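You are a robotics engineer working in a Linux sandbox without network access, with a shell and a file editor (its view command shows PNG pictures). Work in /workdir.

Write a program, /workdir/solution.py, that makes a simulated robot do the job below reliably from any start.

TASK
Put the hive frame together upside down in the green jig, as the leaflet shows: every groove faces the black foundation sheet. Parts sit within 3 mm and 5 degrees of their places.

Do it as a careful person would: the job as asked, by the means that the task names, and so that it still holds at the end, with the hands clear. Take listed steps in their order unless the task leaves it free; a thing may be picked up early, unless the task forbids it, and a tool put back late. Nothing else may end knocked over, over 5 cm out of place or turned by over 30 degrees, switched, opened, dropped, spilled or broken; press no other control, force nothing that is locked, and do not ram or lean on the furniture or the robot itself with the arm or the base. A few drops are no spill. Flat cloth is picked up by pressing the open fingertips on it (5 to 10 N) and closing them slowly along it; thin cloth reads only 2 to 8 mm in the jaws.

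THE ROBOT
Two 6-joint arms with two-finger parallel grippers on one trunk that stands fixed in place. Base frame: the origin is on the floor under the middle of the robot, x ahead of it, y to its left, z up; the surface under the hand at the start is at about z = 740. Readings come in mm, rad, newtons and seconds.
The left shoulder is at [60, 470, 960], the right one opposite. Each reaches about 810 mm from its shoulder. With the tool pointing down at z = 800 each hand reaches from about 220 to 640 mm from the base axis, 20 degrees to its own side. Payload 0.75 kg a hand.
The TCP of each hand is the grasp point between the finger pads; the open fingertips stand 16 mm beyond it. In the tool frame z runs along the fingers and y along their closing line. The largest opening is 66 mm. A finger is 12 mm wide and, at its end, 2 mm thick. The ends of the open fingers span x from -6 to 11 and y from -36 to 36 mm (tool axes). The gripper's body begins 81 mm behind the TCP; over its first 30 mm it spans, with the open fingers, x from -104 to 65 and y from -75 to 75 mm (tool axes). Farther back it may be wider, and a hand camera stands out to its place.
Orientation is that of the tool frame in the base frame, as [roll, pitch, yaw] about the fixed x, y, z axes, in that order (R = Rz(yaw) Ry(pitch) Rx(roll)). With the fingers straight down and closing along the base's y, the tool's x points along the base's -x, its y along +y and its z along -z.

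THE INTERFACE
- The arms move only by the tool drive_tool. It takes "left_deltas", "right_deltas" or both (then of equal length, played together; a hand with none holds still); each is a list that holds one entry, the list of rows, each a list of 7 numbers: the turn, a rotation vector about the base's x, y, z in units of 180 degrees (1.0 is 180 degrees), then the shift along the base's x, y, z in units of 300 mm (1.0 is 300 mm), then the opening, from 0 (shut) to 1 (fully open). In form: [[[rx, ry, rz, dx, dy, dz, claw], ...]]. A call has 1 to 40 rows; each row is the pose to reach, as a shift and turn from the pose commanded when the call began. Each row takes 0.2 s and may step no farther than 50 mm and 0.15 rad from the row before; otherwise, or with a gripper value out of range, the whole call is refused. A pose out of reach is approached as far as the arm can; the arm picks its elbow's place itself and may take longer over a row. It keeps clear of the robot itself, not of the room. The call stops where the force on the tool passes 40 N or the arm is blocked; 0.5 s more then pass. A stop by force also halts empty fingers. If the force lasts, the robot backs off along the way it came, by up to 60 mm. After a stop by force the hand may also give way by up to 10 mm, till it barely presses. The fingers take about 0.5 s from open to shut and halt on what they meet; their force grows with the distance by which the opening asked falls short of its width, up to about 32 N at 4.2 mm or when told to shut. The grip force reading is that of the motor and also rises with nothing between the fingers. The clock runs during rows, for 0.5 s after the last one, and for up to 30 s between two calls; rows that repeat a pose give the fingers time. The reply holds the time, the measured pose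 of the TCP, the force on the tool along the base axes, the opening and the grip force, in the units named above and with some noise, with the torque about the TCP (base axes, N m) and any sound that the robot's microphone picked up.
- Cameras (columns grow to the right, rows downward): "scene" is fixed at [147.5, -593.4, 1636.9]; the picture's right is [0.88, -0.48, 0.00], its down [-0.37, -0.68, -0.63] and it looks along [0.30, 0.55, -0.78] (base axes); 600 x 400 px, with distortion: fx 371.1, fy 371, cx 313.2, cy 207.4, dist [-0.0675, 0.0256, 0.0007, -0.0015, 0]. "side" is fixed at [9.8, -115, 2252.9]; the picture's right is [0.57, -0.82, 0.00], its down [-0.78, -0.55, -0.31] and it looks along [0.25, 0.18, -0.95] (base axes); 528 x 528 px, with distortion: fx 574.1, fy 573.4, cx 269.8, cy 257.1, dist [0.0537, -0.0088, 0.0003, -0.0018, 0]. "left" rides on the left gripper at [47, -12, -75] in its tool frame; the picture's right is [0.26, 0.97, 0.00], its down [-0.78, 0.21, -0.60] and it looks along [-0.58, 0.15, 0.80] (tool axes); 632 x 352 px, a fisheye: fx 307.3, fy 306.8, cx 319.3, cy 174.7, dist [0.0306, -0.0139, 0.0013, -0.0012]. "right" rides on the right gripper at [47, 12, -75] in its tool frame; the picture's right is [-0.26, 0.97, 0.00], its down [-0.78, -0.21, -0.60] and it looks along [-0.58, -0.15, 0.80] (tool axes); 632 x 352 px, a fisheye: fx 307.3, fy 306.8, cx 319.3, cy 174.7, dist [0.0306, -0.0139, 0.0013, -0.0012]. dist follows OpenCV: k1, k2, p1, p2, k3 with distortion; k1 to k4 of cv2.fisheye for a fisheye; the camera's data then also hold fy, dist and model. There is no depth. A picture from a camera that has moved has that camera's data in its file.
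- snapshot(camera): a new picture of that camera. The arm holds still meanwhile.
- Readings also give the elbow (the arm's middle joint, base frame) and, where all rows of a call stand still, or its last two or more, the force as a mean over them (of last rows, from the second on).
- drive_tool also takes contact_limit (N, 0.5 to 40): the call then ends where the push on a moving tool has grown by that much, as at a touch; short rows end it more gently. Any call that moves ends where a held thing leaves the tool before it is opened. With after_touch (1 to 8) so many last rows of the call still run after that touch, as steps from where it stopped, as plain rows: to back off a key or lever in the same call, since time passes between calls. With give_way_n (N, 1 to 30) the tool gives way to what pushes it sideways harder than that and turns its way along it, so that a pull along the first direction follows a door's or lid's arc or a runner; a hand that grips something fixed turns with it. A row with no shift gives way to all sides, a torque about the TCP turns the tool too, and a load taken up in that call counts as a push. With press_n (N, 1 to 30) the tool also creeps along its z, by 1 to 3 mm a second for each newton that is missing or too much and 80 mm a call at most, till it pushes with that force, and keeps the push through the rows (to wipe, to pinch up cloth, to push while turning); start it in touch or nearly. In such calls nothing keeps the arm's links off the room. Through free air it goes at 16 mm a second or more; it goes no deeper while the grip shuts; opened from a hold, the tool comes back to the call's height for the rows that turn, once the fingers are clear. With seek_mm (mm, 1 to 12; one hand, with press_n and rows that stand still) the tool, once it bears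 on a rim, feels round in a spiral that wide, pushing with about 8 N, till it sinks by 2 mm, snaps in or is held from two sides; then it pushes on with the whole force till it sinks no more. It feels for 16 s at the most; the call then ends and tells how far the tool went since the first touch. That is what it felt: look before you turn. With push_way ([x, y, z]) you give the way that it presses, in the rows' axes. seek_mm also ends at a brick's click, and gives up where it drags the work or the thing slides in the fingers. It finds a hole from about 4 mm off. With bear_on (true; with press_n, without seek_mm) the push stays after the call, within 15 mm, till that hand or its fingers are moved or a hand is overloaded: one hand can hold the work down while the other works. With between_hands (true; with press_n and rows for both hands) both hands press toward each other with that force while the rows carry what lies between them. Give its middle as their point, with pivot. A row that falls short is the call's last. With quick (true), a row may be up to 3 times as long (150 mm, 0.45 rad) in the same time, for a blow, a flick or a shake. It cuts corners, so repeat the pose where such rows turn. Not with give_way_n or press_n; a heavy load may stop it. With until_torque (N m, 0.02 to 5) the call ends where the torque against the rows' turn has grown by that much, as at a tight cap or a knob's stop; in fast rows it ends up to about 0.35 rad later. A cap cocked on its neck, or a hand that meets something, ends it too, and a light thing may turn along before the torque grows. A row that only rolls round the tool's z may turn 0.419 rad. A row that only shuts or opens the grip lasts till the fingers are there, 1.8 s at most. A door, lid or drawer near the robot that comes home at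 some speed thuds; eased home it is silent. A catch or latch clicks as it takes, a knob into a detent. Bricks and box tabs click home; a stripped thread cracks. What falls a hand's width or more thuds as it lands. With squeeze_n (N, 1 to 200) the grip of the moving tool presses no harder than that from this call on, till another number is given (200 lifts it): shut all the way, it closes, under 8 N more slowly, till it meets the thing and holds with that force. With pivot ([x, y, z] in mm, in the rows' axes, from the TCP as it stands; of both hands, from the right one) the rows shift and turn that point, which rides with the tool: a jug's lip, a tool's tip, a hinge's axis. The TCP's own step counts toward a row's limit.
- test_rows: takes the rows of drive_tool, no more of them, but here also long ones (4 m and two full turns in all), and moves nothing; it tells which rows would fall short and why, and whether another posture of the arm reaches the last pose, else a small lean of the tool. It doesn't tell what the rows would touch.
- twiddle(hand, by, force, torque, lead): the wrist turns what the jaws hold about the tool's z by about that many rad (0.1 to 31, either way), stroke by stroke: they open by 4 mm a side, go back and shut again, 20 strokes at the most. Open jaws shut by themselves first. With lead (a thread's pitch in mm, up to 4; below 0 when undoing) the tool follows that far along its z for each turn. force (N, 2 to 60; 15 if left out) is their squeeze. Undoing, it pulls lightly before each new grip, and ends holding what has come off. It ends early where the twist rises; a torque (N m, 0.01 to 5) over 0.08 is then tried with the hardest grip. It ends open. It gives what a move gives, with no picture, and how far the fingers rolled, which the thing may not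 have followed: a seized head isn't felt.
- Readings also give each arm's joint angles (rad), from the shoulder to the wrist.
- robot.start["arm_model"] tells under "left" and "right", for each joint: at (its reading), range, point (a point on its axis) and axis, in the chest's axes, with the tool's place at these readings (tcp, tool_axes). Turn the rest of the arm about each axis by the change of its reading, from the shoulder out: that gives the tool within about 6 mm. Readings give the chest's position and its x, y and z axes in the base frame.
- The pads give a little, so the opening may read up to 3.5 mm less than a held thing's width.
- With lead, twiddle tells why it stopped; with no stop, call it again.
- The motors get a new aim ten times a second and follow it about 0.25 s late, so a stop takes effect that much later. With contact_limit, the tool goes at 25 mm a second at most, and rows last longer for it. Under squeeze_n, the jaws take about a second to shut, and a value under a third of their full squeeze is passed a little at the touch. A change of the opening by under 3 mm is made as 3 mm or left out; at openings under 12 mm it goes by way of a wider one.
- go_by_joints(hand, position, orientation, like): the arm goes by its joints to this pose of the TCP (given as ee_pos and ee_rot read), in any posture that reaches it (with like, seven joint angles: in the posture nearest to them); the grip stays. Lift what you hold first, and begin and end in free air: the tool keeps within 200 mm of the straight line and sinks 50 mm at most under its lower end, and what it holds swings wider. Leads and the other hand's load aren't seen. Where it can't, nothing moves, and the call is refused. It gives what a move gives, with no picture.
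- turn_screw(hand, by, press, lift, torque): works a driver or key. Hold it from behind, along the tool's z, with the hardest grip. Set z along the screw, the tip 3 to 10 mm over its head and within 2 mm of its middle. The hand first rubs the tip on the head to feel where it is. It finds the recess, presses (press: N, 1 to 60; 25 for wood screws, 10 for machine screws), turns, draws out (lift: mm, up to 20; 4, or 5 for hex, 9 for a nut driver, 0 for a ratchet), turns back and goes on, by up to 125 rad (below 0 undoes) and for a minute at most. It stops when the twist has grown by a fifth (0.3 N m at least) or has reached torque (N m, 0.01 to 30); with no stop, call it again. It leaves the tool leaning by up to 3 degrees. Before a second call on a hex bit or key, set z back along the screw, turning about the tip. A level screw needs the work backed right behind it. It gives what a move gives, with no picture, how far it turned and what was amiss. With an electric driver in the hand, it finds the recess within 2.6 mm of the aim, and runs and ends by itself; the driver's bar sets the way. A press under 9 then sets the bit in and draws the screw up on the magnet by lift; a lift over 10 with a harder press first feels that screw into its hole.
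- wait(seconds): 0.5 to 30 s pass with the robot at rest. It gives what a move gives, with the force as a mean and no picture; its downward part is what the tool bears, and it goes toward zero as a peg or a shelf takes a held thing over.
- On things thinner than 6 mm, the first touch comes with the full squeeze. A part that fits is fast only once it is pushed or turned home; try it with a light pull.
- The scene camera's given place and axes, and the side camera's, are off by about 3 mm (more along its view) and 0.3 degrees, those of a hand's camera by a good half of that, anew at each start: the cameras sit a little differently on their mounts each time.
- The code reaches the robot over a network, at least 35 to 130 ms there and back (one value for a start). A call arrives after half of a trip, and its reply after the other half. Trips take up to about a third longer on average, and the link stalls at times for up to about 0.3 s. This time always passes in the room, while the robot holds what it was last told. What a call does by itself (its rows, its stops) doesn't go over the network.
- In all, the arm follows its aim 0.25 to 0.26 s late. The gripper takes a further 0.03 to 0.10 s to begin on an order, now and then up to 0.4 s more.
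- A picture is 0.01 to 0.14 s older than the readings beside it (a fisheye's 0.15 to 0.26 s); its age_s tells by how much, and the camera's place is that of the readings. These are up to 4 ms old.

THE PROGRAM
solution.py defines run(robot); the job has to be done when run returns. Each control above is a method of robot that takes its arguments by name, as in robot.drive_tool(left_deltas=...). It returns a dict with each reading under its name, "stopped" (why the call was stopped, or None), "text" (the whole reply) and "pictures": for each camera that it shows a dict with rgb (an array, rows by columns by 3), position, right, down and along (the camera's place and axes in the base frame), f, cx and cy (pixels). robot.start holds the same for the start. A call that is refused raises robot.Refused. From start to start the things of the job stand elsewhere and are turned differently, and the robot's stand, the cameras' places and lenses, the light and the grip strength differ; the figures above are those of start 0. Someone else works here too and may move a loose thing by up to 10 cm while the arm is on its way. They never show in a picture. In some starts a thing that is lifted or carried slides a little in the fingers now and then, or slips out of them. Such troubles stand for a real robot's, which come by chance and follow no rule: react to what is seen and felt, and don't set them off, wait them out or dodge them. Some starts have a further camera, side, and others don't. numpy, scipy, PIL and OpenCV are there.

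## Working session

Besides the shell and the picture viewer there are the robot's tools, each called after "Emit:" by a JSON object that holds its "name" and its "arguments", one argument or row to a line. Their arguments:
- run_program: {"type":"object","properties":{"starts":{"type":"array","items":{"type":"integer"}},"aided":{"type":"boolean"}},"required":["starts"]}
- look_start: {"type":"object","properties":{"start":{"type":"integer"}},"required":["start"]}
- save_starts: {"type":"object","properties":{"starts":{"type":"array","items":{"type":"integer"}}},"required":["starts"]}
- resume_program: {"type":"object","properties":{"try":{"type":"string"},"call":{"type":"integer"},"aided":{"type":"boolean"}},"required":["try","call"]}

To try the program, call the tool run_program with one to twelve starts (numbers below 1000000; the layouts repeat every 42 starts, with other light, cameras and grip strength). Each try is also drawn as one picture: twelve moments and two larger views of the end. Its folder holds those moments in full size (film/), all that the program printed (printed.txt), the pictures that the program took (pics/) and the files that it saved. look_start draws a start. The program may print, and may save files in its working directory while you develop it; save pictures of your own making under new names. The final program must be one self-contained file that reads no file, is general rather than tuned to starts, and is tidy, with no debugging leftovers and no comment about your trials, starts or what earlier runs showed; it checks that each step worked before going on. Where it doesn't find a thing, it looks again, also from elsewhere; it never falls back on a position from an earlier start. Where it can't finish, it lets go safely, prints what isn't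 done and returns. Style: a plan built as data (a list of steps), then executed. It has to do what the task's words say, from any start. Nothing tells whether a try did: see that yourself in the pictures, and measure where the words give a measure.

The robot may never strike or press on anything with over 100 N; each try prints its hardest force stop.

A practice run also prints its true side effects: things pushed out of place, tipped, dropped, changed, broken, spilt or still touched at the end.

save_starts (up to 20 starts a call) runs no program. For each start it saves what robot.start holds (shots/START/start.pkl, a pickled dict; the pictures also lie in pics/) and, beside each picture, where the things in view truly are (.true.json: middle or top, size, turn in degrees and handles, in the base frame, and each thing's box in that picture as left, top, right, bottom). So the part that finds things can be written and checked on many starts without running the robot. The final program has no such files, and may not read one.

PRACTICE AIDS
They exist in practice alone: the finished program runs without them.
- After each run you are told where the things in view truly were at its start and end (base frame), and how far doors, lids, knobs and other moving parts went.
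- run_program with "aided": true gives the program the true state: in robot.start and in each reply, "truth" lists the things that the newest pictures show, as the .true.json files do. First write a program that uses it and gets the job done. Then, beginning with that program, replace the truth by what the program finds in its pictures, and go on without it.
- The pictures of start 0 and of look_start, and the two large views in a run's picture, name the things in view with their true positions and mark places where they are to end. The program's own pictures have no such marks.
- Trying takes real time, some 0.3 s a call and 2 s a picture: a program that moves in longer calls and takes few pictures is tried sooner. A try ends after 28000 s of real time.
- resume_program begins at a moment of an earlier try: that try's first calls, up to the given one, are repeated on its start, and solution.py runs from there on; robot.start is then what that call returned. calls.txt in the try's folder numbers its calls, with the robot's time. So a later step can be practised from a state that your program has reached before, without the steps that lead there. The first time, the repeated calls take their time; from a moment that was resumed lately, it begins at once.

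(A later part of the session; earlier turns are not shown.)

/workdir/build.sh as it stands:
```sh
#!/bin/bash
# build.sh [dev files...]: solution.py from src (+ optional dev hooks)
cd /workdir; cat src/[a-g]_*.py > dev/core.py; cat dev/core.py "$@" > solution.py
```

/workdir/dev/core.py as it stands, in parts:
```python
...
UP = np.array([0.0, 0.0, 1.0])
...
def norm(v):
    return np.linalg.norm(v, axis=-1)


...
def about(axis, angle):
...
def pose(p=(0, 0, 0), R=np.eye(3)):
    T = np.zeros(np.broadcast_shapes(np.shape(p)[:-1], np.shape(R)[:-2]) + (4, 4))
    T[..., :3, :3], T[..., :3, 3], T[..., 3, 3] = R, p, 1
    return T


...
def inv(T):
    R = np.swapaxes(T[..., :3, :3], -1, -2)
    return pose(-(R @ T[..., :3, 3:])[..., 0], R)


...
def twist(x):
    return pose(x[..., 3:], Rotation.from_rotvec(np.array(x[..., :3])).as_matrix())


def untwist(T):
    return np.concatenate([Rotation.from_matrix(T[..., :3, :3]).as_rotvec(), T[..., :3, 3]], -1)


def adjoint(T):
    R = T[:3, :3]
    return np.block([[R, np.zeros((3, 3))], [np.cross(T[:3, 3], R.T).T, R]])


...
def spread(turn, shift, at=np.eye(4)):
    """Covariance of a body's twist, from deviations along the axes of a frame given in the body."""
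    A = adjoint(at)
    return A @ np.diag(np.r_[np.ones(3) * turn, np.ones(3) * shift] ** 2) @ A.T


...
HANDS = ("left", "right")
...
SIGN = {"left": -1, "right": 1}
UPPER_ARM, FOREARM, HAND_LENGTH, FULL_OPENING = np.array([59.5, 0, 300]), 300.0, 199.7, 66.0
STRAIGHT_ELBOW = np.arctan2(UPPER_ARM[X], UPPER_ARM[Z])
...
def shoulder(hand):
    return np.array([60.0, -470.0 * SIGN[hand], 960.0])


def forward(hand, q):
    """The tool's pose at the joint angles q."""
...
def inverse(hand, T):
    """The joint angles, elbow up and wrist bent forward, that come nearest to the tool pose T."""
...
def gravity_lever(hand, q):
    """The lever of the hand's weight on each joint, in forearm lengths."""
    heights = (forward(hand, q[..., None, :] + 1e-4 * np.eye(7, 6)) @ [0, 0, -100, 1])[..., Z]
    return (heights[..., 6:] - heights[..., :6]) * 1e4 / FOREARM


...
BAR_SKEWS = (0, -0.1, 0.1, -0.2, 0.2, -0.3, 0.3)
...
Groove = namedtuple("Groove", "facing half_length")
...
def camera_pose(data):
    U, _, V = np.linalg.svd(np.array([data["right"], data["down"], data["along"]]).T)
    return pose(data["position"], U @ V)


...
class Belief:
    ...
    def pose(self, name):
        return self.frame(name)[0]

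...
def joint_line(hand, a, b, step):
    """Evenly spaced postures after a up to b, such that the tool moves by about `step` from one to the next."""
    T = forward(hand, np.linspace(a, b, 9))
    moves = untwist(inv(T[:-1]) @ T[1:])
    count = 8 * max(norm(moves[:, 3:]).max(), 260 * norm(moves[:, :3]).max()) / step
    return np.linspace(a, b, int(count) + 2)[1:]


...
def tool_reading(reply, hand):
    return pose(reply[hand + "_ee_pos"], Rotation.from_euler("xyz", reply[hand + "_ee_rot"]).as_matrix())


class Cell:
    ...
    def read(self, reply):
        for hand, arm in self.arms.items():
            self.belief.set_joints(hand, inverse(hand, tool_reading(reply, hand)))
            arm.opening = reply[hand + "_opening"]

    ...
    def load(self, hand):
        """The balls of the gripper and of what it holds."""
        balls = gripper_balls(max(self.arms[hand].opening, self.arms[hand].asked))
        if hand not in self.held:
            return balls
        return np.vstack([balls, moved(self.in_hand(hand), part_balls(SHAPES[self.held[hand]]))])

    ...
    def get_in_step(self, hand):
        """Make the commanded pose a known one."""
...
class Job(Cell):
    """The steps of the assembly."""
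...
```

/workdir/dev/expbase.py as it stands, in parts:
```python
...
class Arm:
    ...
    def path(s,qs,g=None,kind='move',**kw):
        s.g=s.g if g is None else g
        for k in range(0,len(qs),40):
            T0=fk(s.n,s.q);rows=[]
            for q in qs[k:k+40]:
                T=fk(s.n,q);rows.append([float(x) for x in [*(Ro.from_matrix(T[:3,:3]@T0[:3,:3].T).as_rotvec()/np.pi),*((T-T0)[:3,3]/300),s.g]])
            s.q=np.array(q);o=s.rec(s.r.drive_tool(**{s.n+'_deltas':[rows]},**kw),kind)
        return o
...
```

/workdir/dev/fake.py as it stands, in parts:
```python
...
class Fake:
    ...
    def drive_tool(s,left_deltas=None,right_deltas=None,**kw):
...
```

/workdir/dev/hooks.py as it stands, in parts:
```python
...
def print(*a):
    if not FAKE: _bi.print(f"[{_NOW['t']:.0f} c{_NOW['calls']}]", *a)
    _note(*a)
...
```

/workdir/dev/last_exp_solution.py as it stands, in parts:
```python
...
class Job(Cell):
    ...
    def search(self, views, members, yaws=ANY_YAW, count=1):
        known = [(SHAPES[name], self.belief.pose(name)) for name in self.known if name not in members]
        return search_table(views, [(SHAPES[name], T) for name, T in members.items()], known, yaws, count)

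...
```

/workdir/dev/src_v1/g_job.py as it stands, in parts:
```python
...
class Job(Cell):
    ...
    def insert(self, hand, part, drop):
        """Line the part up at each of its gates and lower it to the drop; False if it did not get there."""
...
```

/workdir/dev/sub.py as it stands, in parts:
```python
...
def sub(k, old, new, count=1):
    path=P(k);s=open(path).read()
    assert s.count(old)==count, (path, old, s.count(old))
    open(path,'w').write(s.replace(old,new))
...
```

```bash
cd /workdir/dev; cat > radial.py <<'EOF'
import sys,glob,pickle,re
from core import *
np.set_printoptions(precision=1, suppress=True, linewidth=220)
for r in sorted(glob.glob('/workdir/runs/02[47]_start*')):
    L=pickle.load(open(r+'/log.pkl','rb'))
    P=[(e['eye']@e['before']['jig'][0])[:3,3] for e in L if 'jig' in e['before']]
    end=P[-1]; true=np.array([540.4 if end[0]<565 else 590,round((end[1]-30)/50)*50+30,754])
    out=[]
    for h in HANDS:
        out.append(np.array([norm(P[i]-shoulder(h))-norm(true-shoulder(h)) for i in (4,8,12,20,40,len(P)-1)]))
    t=open(r+'/trace.txt').read()
    print(r[-11:],true[:2],*out, re.search(r'END left (.*)',t).group(1))
EOF
python3 radial.py
```

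```text
024_start58 [590  30] [1.1 1.7 2.2 2.4 2.2 2.3] [ 0.2  0.4  0.1 -1.1 -2.3 -3. ] [ 1.13  0.17 -0.18 -1.61 -1.24  0.68] [ 0.   -0.11  0.21  0.64  0.34  0.  ]
024_start59 [540.4  30. ] [-1.5 -2.2 -3.8 -2.7 -3.1 -3.3] [-0.3 -2.6 -2.7 -3.2 -3.6 -4.1] [ 0.82 -0.02 -0.17 -1.46  0.72  0.64] [0.   0.08 0.05 0.21 0.05 0.  ]
024_start60 [590  30] [-0.2  0.9  0.1 -3.8 -5.2 -5.7] [3.2 4.9 4.9 5.7 6.2 7.2] [-1.02  0.33 -0.54  0.04  2.47  1.65] [ 0.   -0.14  0.37  0.52 -0.34  0.  ]
024_start61 [590 -20] [ 1.3 -0.2 -0.  -0.3 -0.6 -1.1] [-2.6 -4.8 -4.7 -5.5 -5.6 -6.6] [-0.71 -0.34  0.2   3.22  0.83 -6.08] [ 0.    0.19 -0.11 -0.21 -0.08  0.  ]
024_start62 [590 -70] [-0.6 -0.9 -2.3  0.1  0.2  0.3] [-0.5 -1.7 -3.1 -3.8 -4.4 -4.7] [-0.53 -0.06  0.14  2.43  0.22 -2.92] [ 0.   -0.02 -0.11  0.11  0.04  0.  ]
024_start63 [540.4  30. ] [ 0.3  0.6  0.2  0.2 -0.6 -0.6] [-0.8 -0.9 -1.6 -2.3 -1.8 -1.8] [ 0.52  0.04  0.28 -0.95 -0.67 -2.3 ] [ 0.   -0.06  0.11 -0.05 -0.21  0.  ]
024_start64 [540.4 -20. ] [3.1 2.8 4.4 2.7 1.4 1.1] [1.8 1.6 1.6 1.1 0.8 1.3] [ 0.7  -0.4   0.26 -2.06 -1.29  2.93] [0.   0.18 0.1  0.04 0.15 0.  ]
024_start65 [540.4  30. ] [4.4 4.1 4.7 3.5 2.  1.2] [1.4 1.3 0.2 1.1 0.9 1.1] [ 1.76  0.1  -0.09 -4.78 -1.19  4.82] [0.   0.06 0.02 0.41 0.07 0.  ]
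024_start66 [540.4 130. ] [ 2.2  1.8  1.  -0.4 -1.2 -2.5] [-2.1 -1.  -1.2 -0.7 -0.7 -0.6] [-1.54  0.31 -0.56  3.45  2.41  0.19] [ 0.   -0.05  0.12  0.2   0.24  0.  ]
024_start67 [540.4  30. ] [5.5 5.4 5.6 6.8 6.  5.8] [4.6 4.4 4.3 2.2 1.5 0.7] [ 2.66  0.31 -0.5  -5.5  -2.6  -0.99] [ 0.    0.02  0.07  0.46 -0.18  0.  ]
024_start68 [540.4  30. ] [-0.7 -0.5 -1.2 -0.5 -0.7 -1. ] [1.4 1.6 2.2 1.4 1.  0.6] [-1.22 -0.52  0.65  2.92 -0.32  0.23] [ 0.    0.19 -0.12 -0.47 -0.11  0.  ]
024_start69 [540.4  30. ] [1.7 1.7 1.5 1.7 0.5 0.7] [ 0.   0.  -0.4 -1.8 -2.  -2.2] [-1.31  0.14 -0.28  3.69  1.02  1.78] [ 0.   -0.07  0.09 -0.17 -0.31  0.  ]
027_start70 [540.4  30. ] [ 0.6  1.   1.  -0.1 -0.5 -1. ] [ 0.2 -0.2 -1.1 -2.4 -3.  -3.1] [ 1.24  0.05  0.15 -2.92 -0.56  2.93] [ 0.    0.09 -0.08 -0.46 -0.09  0.  ]
027_start71 [540.4 -70. ] [-0.6  0.3  0.2  1.2  0.6 -0.1] [ 2.8  1.9 -0.5 -0.5 -0.2 -0.1] [-0.55  0.12 -0.3   1.82  0.26  0.58] [ 0.   -0.09  0.04  0.52  0.3   0.  ]
027_start72 [540.4  80. ] [ 0.5  0.5  0.1 -2.7 -2.6 -3. ] [ 0.4 -0.2  1.1  0.6  0.3  0.5] [-0.38 -0.25  0.1  -0.06  1.02 -1.46] [ 0.    0.19  0.05 -0.34  0.09  0.  ]
027_start73 [590  30] [ 0.2  1.1 -1.3 -2.2 -3.1 -3.7] [ 2.8  2.3  1.5  0.4  0.  -0.5] [-0.01 -0.37  0.47 -0.56  0.22 -0.75] [ 0.    0.11  0.18 -0.56 -0.62  0.  ]
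027_start84 [540.4 -20. ] [3.3 3.8 2.8 2.9 1.2 1.2] [1.5 0.9 1.8 1.4 1.3 1.4] [ 1.08  0.68 -1.06 -2.95 -0.11  1.97] [ 0.   -0.07  0.13  0.51  0.3   0.  ]
027_start85 [540.4 -70. ] [1.4 1.4 1.8 1.  0.4 0. ] [4.5 1.9 2.  1.  1.4 1.6] [ 0.86  0.25 -0.35 -2.82 -0.27 -1.19] [ 0.   -0.07  0.22  0.23 -0.06  0.  ]
027_start86 [540.4 -70. ] [-2.8 -1.3 -2.6 -3.7 -4.4 -4.3] [1.5 1.6 1.7 1.  1.1 1.2] [ 0.42  0.03 -0.13 -2.48  1.19 -2.21] [0.   0.06 0.11 0.19 0.05 0.  ]
027_start87 [540.4  30. ] [4.2 4.3 5.1 4.7 3.2 2.7] [1.  1.8 1.6 1.6 1.5 0.9] [-1.92 -0.52  0.18  5.12 -0.09 -0.81] [ 0.    0.22 -0.15 -0.33 -0.19  0.  ]
027_start88 [590 130] [ 9.3  9.   8.5  9.8  9.8 10.2] [5.5 4.6 1.8 1.9 1.5 1.5] [ 0.17 -0.01  0.08  1.44 -3.5  -2.94] [ 0.   -0.02 -0.2   1.1   0.15  0.  ]
027_start90 [540.4 -20. ] [ 2.8  2.1  0.8  0.3  0.1 -0.1] [ 1.2 -0.4 -0.4 -1.2 -1.6 -1.5] [ 1.3   0.03 -0.09 -3.06 -0.97 -0.62] [ 0.    0.14 -0.03  0.2   0.24  0.  ]
027_start91 [540.4  80. ] [-1.6 -1.5 -0.  -3.5 -4.8 -4.8] [2.8 2.3 2.5 2.2 2.7 2.3] [ 0.94  0.35 -0.58 -4.32  1.38 -3.04] [ 0.   -0.    0.43  0.4   0.38  0.  ]
027_start92 [540.4  30. ] [7.8 7.  7.7 9.2 8.8 9.1] [2.3 1.2 1.4 1.5 1.1 0.6] [ 1.08  0.08 -0.61 -1.18 -3.44  3.86] [ 0.    0.11  0.11  0.69 -0.13  0.  ]
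```

```bash
cd /workdir/dev; cat > armfit.py <<'EOF'
import sys,glob,pickle,re
from core import *
from scipy.optimize import least_squares
np.set_printoptions(precision=2, suppress=True, linewidth=220)
def fk(hand,q,p):
    s=SIGN[hand]
    upper=about(Z,s*q[0])@about(Y,q[1]); fore=upper@about(Y,q[2]); r4=fore@about(Z,s*q[3]); r5=r4@about(Y,q[4]); R=r5@about(Z,s*q[5])
    return pose(shoulder(hand)+p['base']+about(Z,s*q[0])@p['sh']+upper@(UPPER_ARM+p['up'])+fore@([0,0,FOREARM]+p['fo'])+r4@p['r4']+r5@p['r5']+R[:,Z]*HAND_LENGTH,R)
for run,true in (('027_start88',(589.5,130)),('027_start92',(540.2,30)),('024_start60',(590,30)),('024_start67',(540.4,30))):
    L=pickle.load(open(f'/workdir/runs/{run}/log.pkl','rb'))
    for hand in HANDS:
        D=[]
        for e in L:
            if e['cam']!=hand: continue
            for n,r,fs in e['fits']:
                if n=='jig' and r and fs[-1] and fs[-1][0][4]>120 and fs[-1][0][5]>0.7:
                    f=fs[-1][0]; C=np.linalg.inv(f[1]+1e-6*np.eye(6))+f[3]
                    q=e['joints'][hand]; m=inv(forward(hand,q))@camera_pose(e['data'])
                    A=adjoint(inv(m@f[0])); C=C+A@spread(0.002,0.3)@A.T
                    D.append((q,f[0],np.linalg.cholesky(np.linalg.inv(C)).T,m)); J0=e['eye']@e['before']['jig'][0]
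        yaw=np.round(np.arctan2(J0[1,0],J0[0,0])/(np.pi/2))*np.pi/2
        J=pose((*true,754),about(Z,yaw))
        for extra in ([],['base'],['sh'],['up'],['fo'],['r4'],['r5'],['base','sh','up','fo','r4','r5']):
            def res(x):
                p={k:np.zeros(3) for k in ('base','sh','up','fo','r4','r5')}
                for i,k in enumerate(extra): p[k]=x[18+3*i:21+3*i]
                out=[x[:6]/0.08,x[6:12]/np.array([1e-4,.005,.008,.02,.02,1e-4]),x[12:15]/0.003,x[15:18]/1.5,x[18:]/15]
                for q,M,W,m in D:
                    T=fk(hand,q+x[:6]+x[6:12]*gravity_lever(hand,q),p)@m@twist(x[12:18])
                    out.append(W@untwist(inv(M)@inv(T)@J))
                return np.concatenate(out)
            s=least_squares(res,np.zeros(18+3*len(extra)),x_scale=np.r_[[.01]*15,[1]*(3+3*len(extra))],loss='soft_l1',max_nfev=12)
            print(run,hand,len(D),extra,'cost %.0f'%s.cost,np.degrees(s.x[:6]),s.x[15:18],s.x[18:])
EOF
OMP_NUM_THREADS=1 timeout 560 python3 armfit.py
```

```text
Traceback (most recent call last):
  File "/workdir/dev/armfit.py", line 20, in <module>
    D.append((q,f[0],np.linalg.cholesky(np.linalg.inv(C)).T,m)); J0=e['eye']@e['before']['jig'][0]
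                                                                             ~~~~~~~~~~~^^^^^^^
KeyError: 'jig'
```

```bash
cd /workdir/dev; sed -i "s/; J0=e\['eye'\]@e\['before'\]\['jig'\]\[0\]/; J0=e['eye']@f[0]/" armfit.py; OMP_NUM_THREADS=1 timeout 560 python3 armfit.py
```

```text
027_start88 left 13 [] cost 71 [ 0.08 -1.02  2.08  1.43 -3.42 -2.31] [ 2.26  3.52 -3.66] []
027_start88 left 13 ['base'] cost 36 [-0.25 -0.2   0.82  1.57 -3.77 -2.66] [ 1.5   0.6  -2.29] [-9.32  1.93 -1.58]
027_start88 left 13 ['sh'] cost 56 [-0.14 -0.39  1.04  1.47 -3.78 -2.57] [ 2.24  2.19 -3.71] [-6.74 -2.41 -2.73]
027_start88 left 13 ['up'] cost 48 [ 0.04 -0.81  1.32  1.42 -3.56 -2.42] [ 2.18  2.52 -3.36] [-2.3  -0.66 -5.29]
027_start88 left 13 ['fo'] cost 49 [ 0.08 -0.44  1.27  1.37 -3.48 -2.35] [ 1.88  2.48 -3.95] [ 4.39 -0.61 -4.18]
027_start88 left 13 ['r4'] cost 48 [ 0.08  1.42  0.82  1.55 -3.53 -2.63] [ 2.31  0.54 -2.74] [-1.14 -0.08 -9.61]
027_start88 left 13 ['r5'] cost 45 [ 0.24  1.62  1.38  1.5  -3.56 -2.34] [1.82 0.14 0.13] [ 6.89  0.53 -8.85]
027_start88 left 13 ['base', 'sh', 'up', 'fo', 'r4', 'r5'] cost 17 [-0.14 -0.12  0.57  1.41 -3.5  -2.61] [ 1.46 -0.2  -1.45] [-5.75  0.6  -0.82 -1.18 -0.44 -0.82 -0.65 -0.44 -1.24  2.1  -0.44 -0.12 -1.08  0.24 -0.12  1.22  0.24 -1.75]
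027_start88 right 49 [] cost 30 [ 0.43 -0.29  0.46 -1.02 -0.82  1.41] [0.09 2.15 0.06] []
027_start88 right 49 ['base'] cost 14 [ 0.21 -0.45  0.31 -1.05 -0.84  1.27] [0.71 1.38 0.33] [-3.18  1.31 -1.78]
027_start88 right 49 ['sh'] cost 21 [ 0.34 -0.53  0.43 -1.09 -0.84  1.38] [0.36 1.68 0.15] [-1.13  1.42 -2.43]
027_start88 right 49 ['up'] cost 23 [ 0.35 -0.09  0.08 -1.09 -0.84  1.39] [0.39 1.68 0.21] [-0.65  1.32 -1.45]
027_start88 right 49 ['fo'] cost 23 [ 0.35  0.12  0.12 -1.09 -0.84  1.39] [0.37 1.7  0.11] [ 1.02  1.31 -1.3 ]
027_start88 right 49 ['r4'] cost 26 [ 0.43  0.35  0.06 -1.05 -0.87  1.41] [0.21 1.82 0.21] [ 0.09  0.1  -1.64]
027_start88 right 49 ['r5'] cost 27 [ 0.43 -0.03  0.26 -1.04 -0.89  1.4 ] [0.22 1.39 0.85] [ 0.79  0.09 -1.53]
027_start88 right 49 ['base', 'sh', 'up', 'fo', 'r4', 'r5'] cost 14 [ 0.23 -0.19  0.09 -1.11 -0.84  1.16] [0.81 1.26 0.58] [-2.13  1.01 -0.65 -0.42  0.24 -0.65 -0.21  0.24 -0.24  0.11  0.24  0.02 -0.25  0.08  0.02  0.23  0.08 -0.37]
027_start92 left 36 [] cost 200 [ 1.09 -0.64  1.16 -1.17 -3.4   4.39] [ 1.45  2.22 -2.81] []
027_start92 left 36 ['base'] cost 28 [ 0.46 -0.18 -0.26 -1.19 -3.38  3.27] [-0.53  0.02 -0.87] [-11.3    0.07  -2.28]
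027_start92 left 36 ['sh'] cost 114 [ 0.81  0.35 -0.7  -1.32 -3.41  4.34] [ 0.15  0.46 -2.13] [-9.14 -3.24 -4.23]
027_start92 left 36 ['up'] cost 133 [ 0.81 -0.65  0.24 -1.26 -3.43  4.27] [ 0.05  0.82 -2.  ] [-3.09 -3.39 -6.68]
027_start92 left 36 ['fo'] cost 117 [ 0.89  2.43 -0.53 -1.19 -3.55  4.33] [ 0.3   0.91 -2.37] [  2.31  -2.38 -11.  ]
027_start92 left 36 ['r4'] cost 125 [ 1.07  2.27 -0.27 -1.22 -3.74  4.39] [ 0.37  0.45 -1.65] [ -0.04  -0.61 -11.84]
027_start92 left 36 ['r5'] cost 150 [ 1.05  0.98  0.37 -1.22 -3.78  4.3 ] [ 0.53 -0.07 -0.13] [ 6.18 -0.84 -6.67]
027_start92 left 36 ['base', 'sh', 'up', 'fo', 'r4', 'r5'] cost 47 [ 0.57  0.32 -0.29 -1.27 -3.44  3.02] [-0.78 -0.25 -0.75] [-6.56 -1.05 -1.43 -1.24 -0.29 -1.43  0.12 -0.29 -1.2   0.2  -0.29 -1.49 -1.01 -0.24 -1.49  0.84 -0.24 -0.62]
027_start92 right 26 [] cost 11 [-0.88 -0.16  0.31  2.54 -0.01 -0.9 ] [-1.21  0.53  0.19] []
027_start92 right 26 ['base'] cost 9 [-0.85 -0.11  0.2   2.54 -0.02 -0.88] [-1.22  0.25  0.46] [-0.35 -1.03 -0.72]
027_start92 right 26 ['sh'] cost 8 [-0.89  0.34 -0.22  2.54 -0.03 -0.88] [-1.08  0.22  0.33] [-1.77  0.03 -0.13]
027_start92 right 26 ['up'] cost 8 [-0.89 -0.03  0.07  2.54 -0.03 -0.89] [-1.07  0.3   0.32] [-0.44  0.1  -1.28]
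027_start92 right 26 ['fo'] cost 9 [-0.89  0.22  0.04  2.55 -0.02 -0.9 ] [-1.12  0.34  0.2 ] [ 0.6   0.07 -1.2 ]
027_start92 right 26 ['r4'] cost 9 [-0.89  0.34 -0.01  2.52 -0.05 -0.89] [-1.09  0.48  0.04] [ 0.22  0.17 -1.38]
027_start92 right 26 ['r5'] cost 10 [-0.89  0.05  0.14  2.53 -0.05 -0.89] [-1.08  0.44  0.31] [ 0.69  0.16 -0.54]
027_start92 right 26 ['base', 'sh', 'up', 'fo', 'r4', 'r5'] cost 8 [-0.86 -0.03  0.03  2.5  -0.03 -0.84] [-1.08  0.36  0.26] [ 0.71  0.02 -0.38 -1.06  0.06 -0.38 -0.41  0.05 -1.41 -0.74  0.05  0.09  0.33  0.08  0.09 -0.4   0.09 -0.08]
024_start60 left 25 [] cost 42 [-0.32  1.34 -1.79  0.02  2.42  1.5 ] [-0.   -1.98 -0.05] []
024_start60 left 25 ['base'] cost 19 [ 0.01  0.12 -0.45 -0.01  2.44  1.62] [ 0.68 -1.09 -1.04] [ 5.81  0.14 -2.43]
024_start60 left 25 ['sh'] cost 31 [-0.09 -0.01 -0.5   0.1   2.43  1.58] [ 0.64 -1.4  -0.47] [ 4.76  2.8  -1.68]
024_start60 left 25 ['up'] cost 33 [-0.11  0.69 -0.92  0.1   2.37  1.56] [ 0.57 -1.6  -0.22] [3.73 2.62 1.93]
024_start60 left 25 ['fo'] cost 31 [-0.1   0.37 -1.24  0.08  2.42  1.59] [ 0.57 -1.48  0.1 ] [-1.39  2.68  4.09]
024_start60 left 25 ['r4'] cost 34 [-0.28  0.24 -1.22 -0.01  2.55  1.54] [ 0.74 -1.44  0.08] [-0.8   0.09  4.18]
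024_start60 left 25 ['r5'] cost 33 [-0.28  0.75 -1.35  0.03  2.68  1.58] [ 0.81 -1.25 -0.79] [-3.    0.09  1.59]
024_start60 left 25 ['base', 'sh', 'up', 'fo', 'r4', 'r5'] cost 15 [ 0.11  0.08 -0.39  0.06  2.43  1.75] [ 0.68 -1.45 -0.9 ] [ 5.37  0.16 -1.91  0.24  0.56 -1.91  0.27  0.56 -0.15 -1.53  0.56 -0.57  0.21 -0.08 -0.57 -0.92 -0.08  0.16]
024_start60 right 49 [] cost 134 [-0.59 -2.33  2.04  2.83 -2.54  0.06] [ 0.1   2.64 -0.79] []
024_start60 right 49 ['base'] cost 48 [-0.76 -0.84  0.57  2.77 -2.51 -0.08] [ 0.13  1.99 -0.27] [-5.17 -1.42 -0.43]
024_start60 right 49 ['sh'] cost 55 [-0.8  -0.51 -0.09  2.69 -2.61 -0.02] [ 0.72  1.73 -0.45] [-7.25  3.02 -2.82]
024_start60 right 49 ['up'] cost 70 [-0.81 -0.94  0.31  2.69 -2.59 -0.06] [ 0.72  2.02 -0.86] [-3.58  3.33 -5.16]
024_start60 right 49 ['fo'] cost 60 [-0.81  0.15  0.3   2.67 -2.66 -0.1 ] [ 0.62  2.18 -0.94] [ 2.33  3.51 -6.88]
024_start60 right 49 ['r4'] cost 77 [-0.57  0.2   0.33  2.82 -2.8  -0.1 ] [ 0.42  2.02 -0.51] [ 0.55 -0.17 -7.1 ]
024_start60 right 49 ['r5'] cost 98 [-0.6  -1.16  1.6   2.8  -2.83 -0.07] [0.62 1.55 0.88] [ 3.67  0.13 -3.52]
024_start60 right 49 ['base', 'sh', 'up', 'fo', 'r4', 'r5'] cost 17 [-1.01 -0.15 -0.13  2.67 -2.55 -0.24] [0.55 1.21 0.79] [-8.56 -1.05 -0.5  -1.15  0.35 -0.5   0.06  0.34  0.46 -0.93  0.34 -0.29 -0.06  0.05 -0.29 -0.11  0.05 -0.1 ]
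024_start67 left 37 [] cost 115 [ 2.62 -1.18  1.37 -5.32 -2.78 -0.54] [ 0.51  1.4  -1.05] []
024_start67 left 37 ['base'] cost 21 [ 2.23 -0.3  -0.   -5.47 -2.65 -0.85] [ 1.09  0.28 -0.84] [-7.68 -0.37 -2.19]
024_start67 left 37 ['sh'] cost 70 [ 2.5   0.08 -0.24 -5.47 -2.63 -0.65] [ 0.78  1.34 -2.26] [-5.53 -2.04 -4.19]
024_start67 left 37 ['up'] cost 75 [ 2.5  -0.17  0.16 -5.45 -2.65 -0.61] [ 0.53  1.25 -2.1 ] [-1.6  -1.99 -4.85]
024_start67 left 37 ['fo'] cost 82 [ 2.57  1.16 -0.14 -5.49 -2.78 -0.59] [ 0.7   1.36 -2.  ] [ 2.29 -1.14 -5.98]
024_start67 left 37 ['r4'] cost 86 [ 2.65  1.25  0.03 -5.45 -2.88 -0.52] [ 0.55  1.3  -1.64] [ 0.2  -0.09 -6.28]
024_start67 left 37 ['r5'] cost 94 [ 2.61 -0.12  0.72 -5.35 -3.05 -0.61] [0.54 0.24 0.14] [ 3.61 -0.15 -3.32]
024_start67 left 37 ['base', 'sh', 'up', 'fo', 'r4', 'r5'] cost 11 [ 2.06  0.02 -0.38 -5.48 -2.62 -1.  ] [ 1.1  -0.51 -0.38] [-9.85 -2.46 -1.21 -0.36  0.39 -1.21  0.64  0.38 -0.93 -0.97  0.38 -0.14  0.12 -0.08 -0.14 -0.23 -0.08 -0.96]
024_start67 right 28 [] cost 12 [-0.76  0.09 -0.24  1.89  0.01 -0.27] [-0.28  2.46 -1.89] []
024_start67 right 28 ['base'] cost 11 [-0.69 -0.04 -0.21  1.91 -0.03 -0.23] [-0.32  1.93 -1.28] [ 0.23 -1.36 -0.55]
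024_start67 right 28 ['sh'] cost 11 [-0.71  0.1  -0.44  1.89 -0.03 -0.21] [-0.23  1.95 -1.49] [-0.83 -0.82 -0.66]
024_start67 right 28 ['up'] cost 11 [-0.73 -0.03 -0.28  1.88 -0.03 -0.21] [-0.15  1.9  -1.49] [ 0.32 -0.65 -0.96]
024_start67 right 28 ['fo'] cost 11 [-0.72  0.31 -0.44  1.87 -0.03 -0.22] [-0.22  2.09 -1.64] [ 0.25 -0.59 -0.76]
024_start67 right 28 ['r4'] cost 11 [-0.76  0.36 -0.41  1.86 -0.02 -0.23] [-0.2   2.2  -1.69] [-0.16  0.02 -0.86]
024_start67 right 28 ['r5'] cost 10 [-0.76  0.22 -0.29  1.87 -0.01 -0.26] [-0.21  0.68  0.44] [ 0.28  0.13 -3.13]
024_start67 right 28 ['base', 'sh', 'up', 'fo', 'r4', 'r5'] cost 9 [-0.69 -0.17  0.07  1.89 -0.05 -0.23] [-0.14  0.59  0.38] [ 1.33 -0.41 -0.87  0.92  0.06 -0.87 -0.7   0.06 -1.06 -0.39  0.06 -0.29 -0.14  0.06 -0.29  0.57  0.07 -2.97]
```

```bash
cd /workdir; cat > dev/elbow_test.py <<'EOF'

def run(robot):
    job = Job(robot); hand = "left"; arm = job.arms[hand]
    job.get_in_step(hand)
    def calls(commands):
        steps = []
        for a, b in zip([arm.command, *commands], commands): steps += list(joint_line(hand, a, b, 37))
        for batch in np.split(np.array(steps), range(40, len(steps), 40)):
            origin, T = forward(hand, arm.command), forward(hand, batch)
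            turns = Rotation.from_matrix(T[:, :3, :3] @ origin[:3, :3].T).as_rotvec() / np.pi
            rows = np.column_stack([turns, (T - origin)[:, :3, 3] / 300, np.full(len(T), 1.0)])
            arm.command = batch[-1]
            yield rows.tolist()
    def to(q, n=1):
        for rows in calls(np.linspace(arm.command, q, n + 1)[1:]):
            r = robot.drive_tool(left_deltas=[rows])
        j = np.delete(np.array(r["left_joint angles"]), 2)
        x = [l for l in r["text"].split("\n") if l and not any(l.startswith(p) for p in ("t:", "left_", "right_", "chest"))]
        print("bend %.2f" % (q[2] - STRAIGHT_ELBOW), "t %.1f" % r["t"], "joints-cmd", (j - q).round(3), "inv-joints", (inverse(hand, tool_reading(r, hand)) - j).round(3),
              "tcp", (tool_reading(r, hand) - forward(hand, q))[:3, 3].round(1), r["left_wrist_force"], x, r["stopped"])
    def posture(bend, up): return np.array([0.16, np.pi / 2 - up - STRAIGHT_ELBOW - bend / 2, STRAIGHT_ELBOW + bend, 1.4, 1.4, 0.0])
    to(posture(0.8, 0.6)); to(posture(0.6, 0.35))
    for bend in (0.45, 0.35, 0.3, 0.25, 0.2, 0.16, 0.13, 0.1, 0.08, 0.06, 0.04, 0.06, 0.1, 0.13, 0.16, 0.2, 0.3):
        to(posture(bend, 0.35), 4)
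    for up in (0.34, 0.33, 0.32, 0.31): to(posture(0.14, up), 4)
    to(posture(0.6, 0.35)); to(posture(0.14, 0.35)); to(posture(0.8, 0.6))
EOF
./build.sh dev/elbow_test.py
```

```text
(no output)
```

Emit:
{"name": "run_program", "arguments": {
  "starts": [35],
  "aided": true
}}

```text
start 35: the program ran to its end; ended at 41 s after 27 calls; force stops 0; side effects: none; picture: runs/031_start35/film.png
truly, at the start (base frame, mm): frame top bar middle [534.0, -187.0, 769.0], turned -96.0 degrees; frame end bar middle [497.0, 424.0, 829.0], turned -55.0 degrees; frame end bar middle [555.0, 342.0, 829.0], turned -55.0 degrees; foundation sheet middle [579.0, 421.0, 820.0], turned -55.0 degrees; frame bottom bar middle [593.0, -193.0, 765.0], turned -96.0 degrees; bar rest middle [563.0, -190.0, 750.0], turned -96.0 degrees
truly, at the end (base frame, mm): frame top bar middle [534.0, -187.0, 769.0], turned -96.0 degrees; frame end bar middle [497.0, 424.0, 829.0], turned -55.0 degrees; frame end bar middle [555.0, 342.0, 829.0], turned -55.0 degrees; foundation sheet middle [579.0, 421.0, 820.0], turned -55.0 degrees; frame bottom bar middle [593.0, -193.0, 765.0], turned -96.0 degrees; bar rest middle [563.0, -190.0, 750.0], turned -96.0 degrees
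9, 0.4, -5.0] ["left joints allow a turn about the tool's z of: [3.142, -2.967]"] None
bend 0.16 t 28.6 joints-cmd [-0.001  0.025  0.033 -0.007  0.    -0.014] inv-joints [ 0.    -0.001  0.004  0.001 -0.001 -0.002] tcp [  6.5  -0.4 -28.3] [23.1, -3.1, 0.3] ["left joints allow a turn about the tool's z of: [3.142, -2.967]"] None
bend 0.20 t 30.1 joints-cmd [-0.001  0.04  -0.04  -0.009  0.007  0.023] inv-joints [ 0.001 -0.009  0.019  0.003 -0.003 -0.011] tcp [  4.2  -0.3 -13.6] [7.3, -1.9, 1.9] ["left joints allow a turn about the tool's z of: [2.967, -2.967]"] None
bend 0.30 t 31.5 joints-cmd [-0.001  0.05  -0.016 -0.007  0.005  0.01 ] inv-joints [ 0.     0.001 -0.003 -0.001  0.     0.002] tcp [  7.4  -0.6 -26.2] [17.2, -2.7, 0.1] ["left joints allow a turn about the tool's z of: [2.967, -2.967]"] None
bend 0.14 t 33.2 joints-cmd [-0.001  0.012  0.004 -0.009  0.005  0.009] inv-joints [ 0.001 -0.001  0.002  0.    -0.001 -0.001] tcp [  2.    0.1 -10.4] [-3.1, 2.1, 0.8] ["left joints allow a turn about the tool's z of: [3.142, -2.967]"] None
bend 0.14 t 34.6 joints-cmd [-0.001  0.011  0.013 -0.009  0.003 -0.005] inv-joints [-0.     0.002 -0.001  0.002 -0.    -0.   ] tcp [  2.8   0.4 -13.2] [-0.6, 0.6, 0.8] ["left joints allow a turn about the tool's z of: [3.142, -2.967]"] None
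bend 0.14 t 36.0 joints-cmd [-0.001  0.008  0.029 -0.005  0.    -0.012] inv-joints [ 0.    -0.     0.    -0.001 -0.001  0.002] tcp [  3.2   0.1 -15.8] [3.9, -0.6, 2.0] ["left joints allow a turn about the tool's z of: [3.142, -2.967]"] None
bend 0.14 t 37.4 joints-cmd [-0.001  0.005  0.02  -0.004 -0.002  0.   ] inv-joints [ 0.     0.002 -0.007 -0.    -0.001  0.003] tcp [ 2.7  0.3 -9.7] [-7.3, 0.3, 1.1] ["left joints allow a turn about the tool's z of: [3.142, -2.967]"] None
bend 0.60 t 38.5 joints-cmd [-0.001  0.043 -0.009 -0.005  0.     0.005] inv-joints [ 0.001 -0.002  0.003 -0.001 -0.001  0.   ] tcp [  6.8  -0.8 -22.8] [23.7, -4.5, 1.9] ["left joints allow a turn about the tool's z of: [2.967, -2.967]"] None
bend 0.14 t 39.5 joints-cmd [-0.001  0.01   0.011 -0.007  0.003  0.012] inv-joints [ 0.    -0.001  0.001 -0.    -0.001  0.001] tcp [  2.5   0.2 -11.2] [-14.7, 2.2, -2.7] ["left joints allow a turn about the tool's z of: [3.142, -2.967]"] None
bend 0.80 t 41.1 joints-cmd [ 0.002  0.037 -0.012 -0.007 -0.002  0.   ] inv-joints [ 0.001  0.001  0.    -0.    -0.002 -0.   ] tcp [ 10.5  -2.7 -16.4] [17.8, -1.8, 6.7] ["left joints allow a turn about the tool's z of: [2.967, -2.967]"] None
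```

```bash
cd /workdir; sed -E 's/\["left joints allow[^]]*\]"\]//' runs/031_start35/printed.txt | cut -c1-220
```

```text
bend 0.80 t 5.6 joints-cmd [-0.003  0.016 -0.003 -0.014  0.012  0.007] inv-joints [-0.001  0.001  0.001 -0.    -0.001  0.001] tcp [  4.1   1.3 -11. ] [-12.3, 2.4, -6.2]  None
bend 0.60 t 7.2 joints-cmd [-0.001  0.001  0.023 -0.011  0.007  0.003] inv-joints [-0.    -0.002  0.001  0.001 -0.002  0.001] tcp [-1.1  1.  -9.8] [-19.0, 3.3, -3.9]  None
bend 0.45 t 8.6 joints-cmd [-0.001  0.006  0.015 -0.009  0.007  0.005] inv-joints [-0.001 -0.     0.001  0.001 -0.001  0.002] tcp [  0.6   1.  -10.6] [-21.2, 3.9, -3.9]  None
bend 0.35 t 10.1 joints-cmd [-0.001  0.019 -0.012 -0.011  0.005  0.016] inv-joints [ 0.    -0.002  0.004 -0.001 -0.003 -0.   ] tcp [  3.1   0.3 -10.2] [-20.2, 3.3, -3.2]  None
bend 0.30 t 11.5 joints-cmd [-0.001  0.006  0.019 -0.009  0.     0.007] inv-joints [ 0.     0.002 -0.003 -0.001  0.     0.003] tcp [  2.5   0.4 -12.3] [-21.3, 3.7, -4.2]  None
bend 0.25 t 13.0 joints-cmd [-0.001  0.016 -0.006 -0.011  0.003  0.016] inv-joints [ 0.    -0.002  0.004  0.002 -0.002 -0.001] tcp [  2.9   0.3 -10. ] [-15.5, 2.4, -2.9]  None
bend 0.20 t 14.4 joints-cmd [-0.001  0.01   0.012 -0.007  0.001  0.002] inv-joints [ 0.     0.001 -0.003 -0.002  0.     0.002] tcp [  2.7   0.3 -11.4] [-19.0, 3.0, -4.4]  None
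bend 0.16 t 15.9 joints-cmd [-0.001  0.022 -0.009 -0.005  0.001  0.005] inv-joints [-0.    -0.002  0.006 -0.001 -0.    -0.002] tcp [  3.9   0.2 -12.6] [-10.2, 0.6, 0.0]  None
bend 0.13 t 17.3 joints-cmd [-0.001  0.014  0.021 -0.009  0.001 -0.003] inv-joints [ 0.    -0.001  0.003  0.    -0.002 -0.001] tcp [  4.4   0.1 -17.5] [11.0, -0.3, 1.8]  None
bend 0.10 t 18.7 joints-cmd [-0.001 -0.001  0.062 -0.005 -0.002 -0.021] inv-joints [ 0.    -0.001  0.002  0.001 -0.001 -0.001] tcp [  4.3   0.1 -20.3] [13.4, -2.1, 2.4]  None
bend 0.08 t 20.2 joints-cmd [-0.001 -0.009  0.05  -0.005 -0.004 -0.012] inv-joints [-0.    -0.004  0.009  0.001 -0.002 -0.004] tcp [  2.9   0.6 -11.6] [-13.4, 1.8, -1.4]  None
bend 0.06 t 21.6 joints-cmd [-0.001  0.012  0.006 -0.007  0.003  0.005] inv-joints [ 0.    -0.002  0.004  0.001 -0.002 -0.001] tcp [  2.9   0.2 -10.6] [-8.9, 0.7, -0.4]  None
bend 0.04 t 23.0 joints-cmd [-0.001  0.018  0.003 -0.009  0.003  0.002] inv-joints [-0.     0.021 -0.043 -0.003  0.005  0.022] tcp [  3.7   0.2 -13.6] [2.6, -0.3, -0.3]  None
bend 0.06 t 24.4 joints-cmd [-0.001  0.026  0.032 -0.005  0.001 -0.014] inv-joints [ 0.001 -0.002  0.003 -0.001 -0.002 -0.002] tcp [  7.   -0.6 -27.5] [14.3, -1.7, -1.6]  None
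bend 0.10 t 25.8 joints-cmd [-0.001  0.009  0.065 -0.004 -0.004 -0.024] inv-joints [ 0.     0.    -0.     0.001 -0.    -0.   ] tcp [  6.3  -0.3 -27.6] [21.1, -3.4, 1.1]  None
bend 0.13 t 27.2 joints-cmd [-0.001  0.019  0.042 -0.002 -0.004 -0.01 ] inv-joints [ 0.    -0.001  0.003  0.001 -0.001 -0.002] tcp [  6.5  -0.4 -26. ] [-2.9, 0.4, -5.0]  None
bend 0.16 t 28.6 joints-cmd [-0.001  0.025  0.033 -0.007  0.    -0.014] inv-joints [ 0.    -0.001  0.004  0.001 -0.001 -0.002] tcp [  6.5  -0.4 -28.3] [23.1, -3.1, 0.3]  None
bend 0.20 t 30.1 joints-cmd [-0.001  0.04  -0.04  -0.009  0.007  0.023] inv-joints [ 0.001 -0.009  0.019  0.003 -0.003 -0.011] tcp [  4.2  -0.3 -13.6] [7.3, -1.9, 1.9]  None
bend 0.30 t 31.5 joints-cmd [-0.001  0.05  -0.016 -0.007  0.005  0.01 ] inv-joints [ 0.     0.001 -0.003 -0.001  0.     0.002] tcp [  7.4  -0.6 -26.2] [17.2, -2.7, 0.1]  None
bend 0.14 t 33.2 joints-cmd [-0.001  0.012  0.004 -0.009  0.005  0.009] inv-joints [ 0.001 -0.001  0.002  0.    -0.001 -0.001] tcp [  2.    0.1 -10.4] [-3.1, 2.1, 0.8]  None
bend 0.14 t 34.6 joints-cmd [-0.001  0.011  0.013 -0.009  0.003 -0.005] inv-joints [-0.     0.002 -0.001  0.002 -0.    -0.   ] tcp [  2.8   0.4 -13.2] [-0.6, 0.6, 0.8]  None
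bend 0.14 t 36.0 joints-cmd [-0.001  0.008  0.029 -0.005  0.    -0.012] inv-joints [ 0.    -0.     0.    -0.001 -0.001  0.002] tcp [  3.2   0.1 -15.8] [3.9, -0.6, 2.0]  None
bend 0.14 t 37.4 joints-cmd [-0.001  0.005  0.02  -0.004 -0.002  0.   ] inv-joints [ 0.     0.002 -0.007 -0.    -0.001  0.003] tcp [ 2.7  0.3 -9.7] [-7.3, 0.3, 1.1]  None
bend 0.60 t 38.5 joints-cmd [-0.001  0.043 -0.009 -0.005  0.     0.005] inv-joints [ 0.001 -0.002  0.003 -0.001 -0.001  0.   ] tcp [  6.8  -0.8 -22.8] [23.7, -4.5, 1.9]  None
bend 0.14 t 39.5 joints-cmd [-0.001  0.01   0.011 -0.007  0.003  0.012] inv-joints [ 0.    -0.001  0.001 -0.    -0.001  0.001] tcp [  2.5   0.2 -11.2] [-14.7, 2.2, -2.7]  None
bend 0.80 t 41.1 joints-cmd [ 0.002  0.037 -0.012 -0.007 -0.002  0.   ] inv-joints [ 0.001  0.001  0.    -0.    -0.002 -0.   ] tcp [ 10.5  -2.7 -16.4] [17.8, -1.8, 6.7]  None
```

```bash
cd /workdir; cat dev/sub.py; python3 - <<'EOF'
import sys; sys.path.insert(0,'dev')
from sub import sub
sub('b','''        drops=(0, 6, 12, 18, 26, 34, 41), rolls=(0, -0.09, 0.09, -0.13, 0.13), skews=BAR_SKEWS, groove=Groove(UP, 80)),''',
'''        drops=(0, 6, 12, 18, 26, 34, 41, 46, 50), rolls=(0, -0.09, 0.09, -0.13, 0.13), skews=BAR_SKEWS,
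        groove=Groove(UP, 80)),''')
sub('b','drops=(0,), rolls=(0, -0.05, 0.05), skews','drops=(0,), rolls=(0, -0.05, 0.05, -0.09, 0.09), skews')
sub('b','drops=(0, 12, 24, 36, 50), rolls','drops=(0, 12, 24, 36, 50, 70, 90, 110), rolls')
sub('b','drops=(0,), rolls=(0,), skews=BAR_SKEWS','drops=(0,), rolls=(0, -0.04, 0.04), skews=BAR_SKEWS')
EOF
./build.sh dev/hooks.py; cd dev; sed -i 's/for x,y in \[.*\]:/for x,y in [(540,30),(590,30),(600,-20),(635,80),(640,80),(644,80),(648,80),(652,80)]:/' far.py; OMP_NUM_THREADS=1 python3 far.py | grep -v none
```

```text
import glob
def P(k): return glob.glob(f'/workdir/src/{k}_*.py')[0] if len(k)==1 else k
def sub(k, old, new, count=1):
    path=P(k);s=open(path).read()
    assert s.count(old)==count, (path, old, s.count(old))
    open(path,'w').write(s.replace(old,new))
def between(k, a, b, new):
    """replace from the start of a up to the start of b"""
    path=P(k);s=open(path).read()
    assert s.count(a)==1,(a,s.count(a))
    i=s.index(a);j=len(s) if b is None else s.index(b,i+1)
    open(path,'w').write(s[:i]+new+s[j:])
540 30
   top bar left 806 cost 0.76 roll 0.00 drop 6 tcp [ 0.   19.   18.93] z [-0.   -0.5  -0.87] w 27.0
   top bar right 418 cost 2.25 roll 0.00 drop 26 tcp [  0.   -21.13  17.14] z [ 0.    0.77 -0.64] w 27.0
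   end bar A left 575 cost 0.00 roll 0.00 drop 0 tcp [-1.73 97.8  75.  ] z [ 0.87  0.   -0.5 ] w 9.6
   end bar B left 2 cost 2.65 roll 0.04 drop 0 tcp [  0.   -86.54 126.5 ] z [-0.   -0.87 -0.5 ] w 28.4
   end bar B right 503 cost 0.00 roll 0.00 drop 0 tcp [ -1.73 -97.8   75.  ] z [ 0.87 -0.   -0.5 ] w 9.6
   sheet left 1600 cost 1.38 roll 0.00 drop 24 tcp [  0.    46.73 141.5 ] z [ 0.   -0.87 -0.5 ] w 3.0
   sheet right 1356 cost 1.72 roll 0.00 drop 36 tcp [  0.   -46.88 141.18] z [-0.    0.94 -0.34] w 3.0
   bottom bar left 646 cost 0.04 roll 0.00 drop 0 tcp [  0.    16.53 155.79] z [-0.   -0.77 -0.64] w 25.2
   bottom bar right 470 cost 0.30 roll 0.00 drop 0 tcp [  0.   -36.93 158.5 ] z [-0.    0.87 -0.5 ] w 25.2
590 30
   top bar left 442 cost 3.10 roll -0.09 drop 26 tcp [ 0.   35.14 18.13] z [-0.   -0.64 -0.77] w 27.0
   top bar right 112 cost 5.00 roll 0.13 drop 50 tcp [ -7.52 -32.74   9.4 ] z [0.94 0.34 0.  ] w 18.7
   end bar A left 471 cost 0.00 roll 0.00 drop 0 tcp [-1.73 97.8  75.  ] z [ 0.87  0.   -0.5 ] w 9.6
   end bar B right 377 cost 0.00 roll 0.00 drop 0 tcp [ -1.73 -97.8   75.  ] z [ 0.87 -0.   -0.5 ] w 9.6
   sheet left 1136 cost 2.10 roll 0.00 drop 50 tcp [  0.   47.  140.5] z [-0. -1. -0.] w 3.0
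   sheet right 744 cost 2.67 roll 0.00 drop 36 tcp [  0.   -89.88 141.89] z [ 0.    0.98 -0.17] w 3.0
   bottom bar left 396 cost 0.56 roll 0.00 drop 0 tcp [  0.    36.93 158.5 ] z [-0.   -0.87 -0.5 ] w 25.2
   bottom bar right 212 cost 1.61 roll 0.00 drop 0 tcp [  0.   -76.88 155.18] z [-0.    0.94 -0.34] w 25.2
600 -20
   top bar left 96 cost 4.98 roll 0.13 drop 50 tcp [-7.52 32.74  9.4 ] z [ 0.94 -0.34  0.  ] w 18.7
   top bar right 316 cost 4.08 roll -0.09 drop 46 tcp [  0.   -51.13  17.14] z [-0.    0.77 -0.64] w 27.0
   end bar A left 355 cost 0.00 roll 0.00 drop 0 tcp [-1.73 97.8  75.  ] z [ 0.87  0.   -0.5 ] w 9.6
   end bar B right 427 cost 0.00 roll 0.00 drop 0 tcp [ -1.73 -97.8   75.  ] z [ 0.87 -0.   -0.5 ] w 9.6
   sheet left 632 cost 2.91 roll 0.00 drop 36 tcp [  0.    89.88 141.89] z [ 0.   -0.98 -0.17] w 3.0
   sheet right 932 cost 2.37 roll 0.00 drop 50 tcp [  0.  -47.  140.5] z [-0.  1.  0.] w 3.0
   bottom bar left 168 cost 1.84 roll 0.00 drop 0 tcp [  0.    76.88 155.18] z [-0.   -0.94 -0.34] w 25.2
   bottom bar right 296 cost 1.08 roll -0.05 drop 0 tcp [  0.   -36.93 158.5 ] z [ 0.    0.87 -0.5 ] w 25.2
635 80
   top bar left 274 cost 4.53 roll 0.13 drop 50 tcp [-7.52  2.74  9.4 ] z [ 0.94 -0.34  0.  ] w 18.7
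   end bar A left 367 cost 0.00 roll 0.00 drop 0 tcp [-1.88 97.8  74.68] z [ 0.94  0.   -0.34] w 9.6
   end bar B right 44 cost 0.94 roll 0.04 drop 0 tcp [ -7.52 -97.8  140.74] z [ 0.94 -0.   -0.34] w 9.6
   sheet left 496 cost 3.38 roll 0.00 drop 50 tcp [  0.   84.  140.5] z [-0. -1. -0.] w 3.0
   bottom bar left 188 cost 2.04 roll -0.05 drop 0 tcp [  0.    61.88 155.18] z [-0.   -0.94 -0.34] w 25.2
640 80
   top bar left 224 cost 4.55 roll 0.13 drop 50 tcp [-7.52  2.74  9.4 ] z [ 0.94 -0.34  0.  ] w 18.7
   end bar A left 349 cost 0.00 roll 0.00 drop 0 tcp [-1.88 97.8  74.68] z [ 0.94  0.   -0.34] w 9.6
   end bar B right 28 cost 1.16 roll 0.04 drop 0 tcp [ -7.88 -97.8  139.39] z [ 0.98 -0.   -0.17] w 9.6
   sheet left 332 cost 3.92 roll 0.00 drop 50 tcp [  0.   90.  140.5] z [-0. -1. -0.] w 3.0
   bottom bar left 124 cost 2.48 roll -0.05 drop 0 tcp [  0.    76.88 155.18] z [-0.   -0.94 -0.34] w 25.2
644 80
   top bar left 178 cost 4.57 roll 0.13 drop 50 tcp [-7.52  2.74  9.4 ] z [ 0.94 -0.34  0.  ] w 18.7
   end bar A left 327 cost 0.00 roll 0.00 drop 0 tcp [-1.88 97.8  74.68] z [ 0.94  0.   -0.34] w 9.6
   end bar B right 16 cost 1.36 roll 0.04 drop 0 tcp [ -7.88 -97.8  139.39] z [ 0.98 -0.   -0.17] w 9.6
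   sheet left 140 cost 5.02 roll 0.00 drop 90 tcp [  0.   90.  123.5] z [-0. -1. -0.] w 3.0
   bottom bar left 64 cost 2.92 roll -0.05 drop 0 tcp [  0.    82.52 157.24] z [-0.   -0.94 -0.34] w 25.2
648 80
   top bar left 150 cost 4.60 roll 0.13 drop 50 tcp [-7.52  2.74  9.4 ] z [ 0.94 -0.34  0.  ] w 18.7
   end bar A left 293 cost 0.00 roll 0.00 drop 0 tcp [-1.88 97.8  74.68] z [ 0.94  0.   -0.34] w 9.6
   end bar B right 14 cost 1.76 roll 0.04 drop 0 tcp [ -7.52 -97.8  140.74] z [ 0.94 -0.   -0.34] w 9.6
   bottom bar left 32 cost 3.52 roll -0.09 drop 0 tcp [  0.    82.52 157.24] z [-0.   -0.94 -0.34] w 25.2
652 80
   top bar left 136 cost 4.63 roll 0.13 drop 50 tcp [-7.52  2.74  9.4 ] z [ 0.94 -0.34  0.  ] w 18.7
   end bar A left 271 cost 0.00 roll 0.00 drop 0 tcp [-1.88 97.8  74.68] z [ 0.94  0.   -0.34] w 9.6
   end bar B right 4 cost 2.31 roll 0.04 drop 0 tcp [-12.22 -97.8  142.45] z [ 0.94 -0.   -0.34] w 9.6
   bottom bar left 4 cost 5.57 roll -0.09 drop 0 tcp [  0.    89.1  159.63] z [-0.   -0.94 -0.34] w 25.2
```

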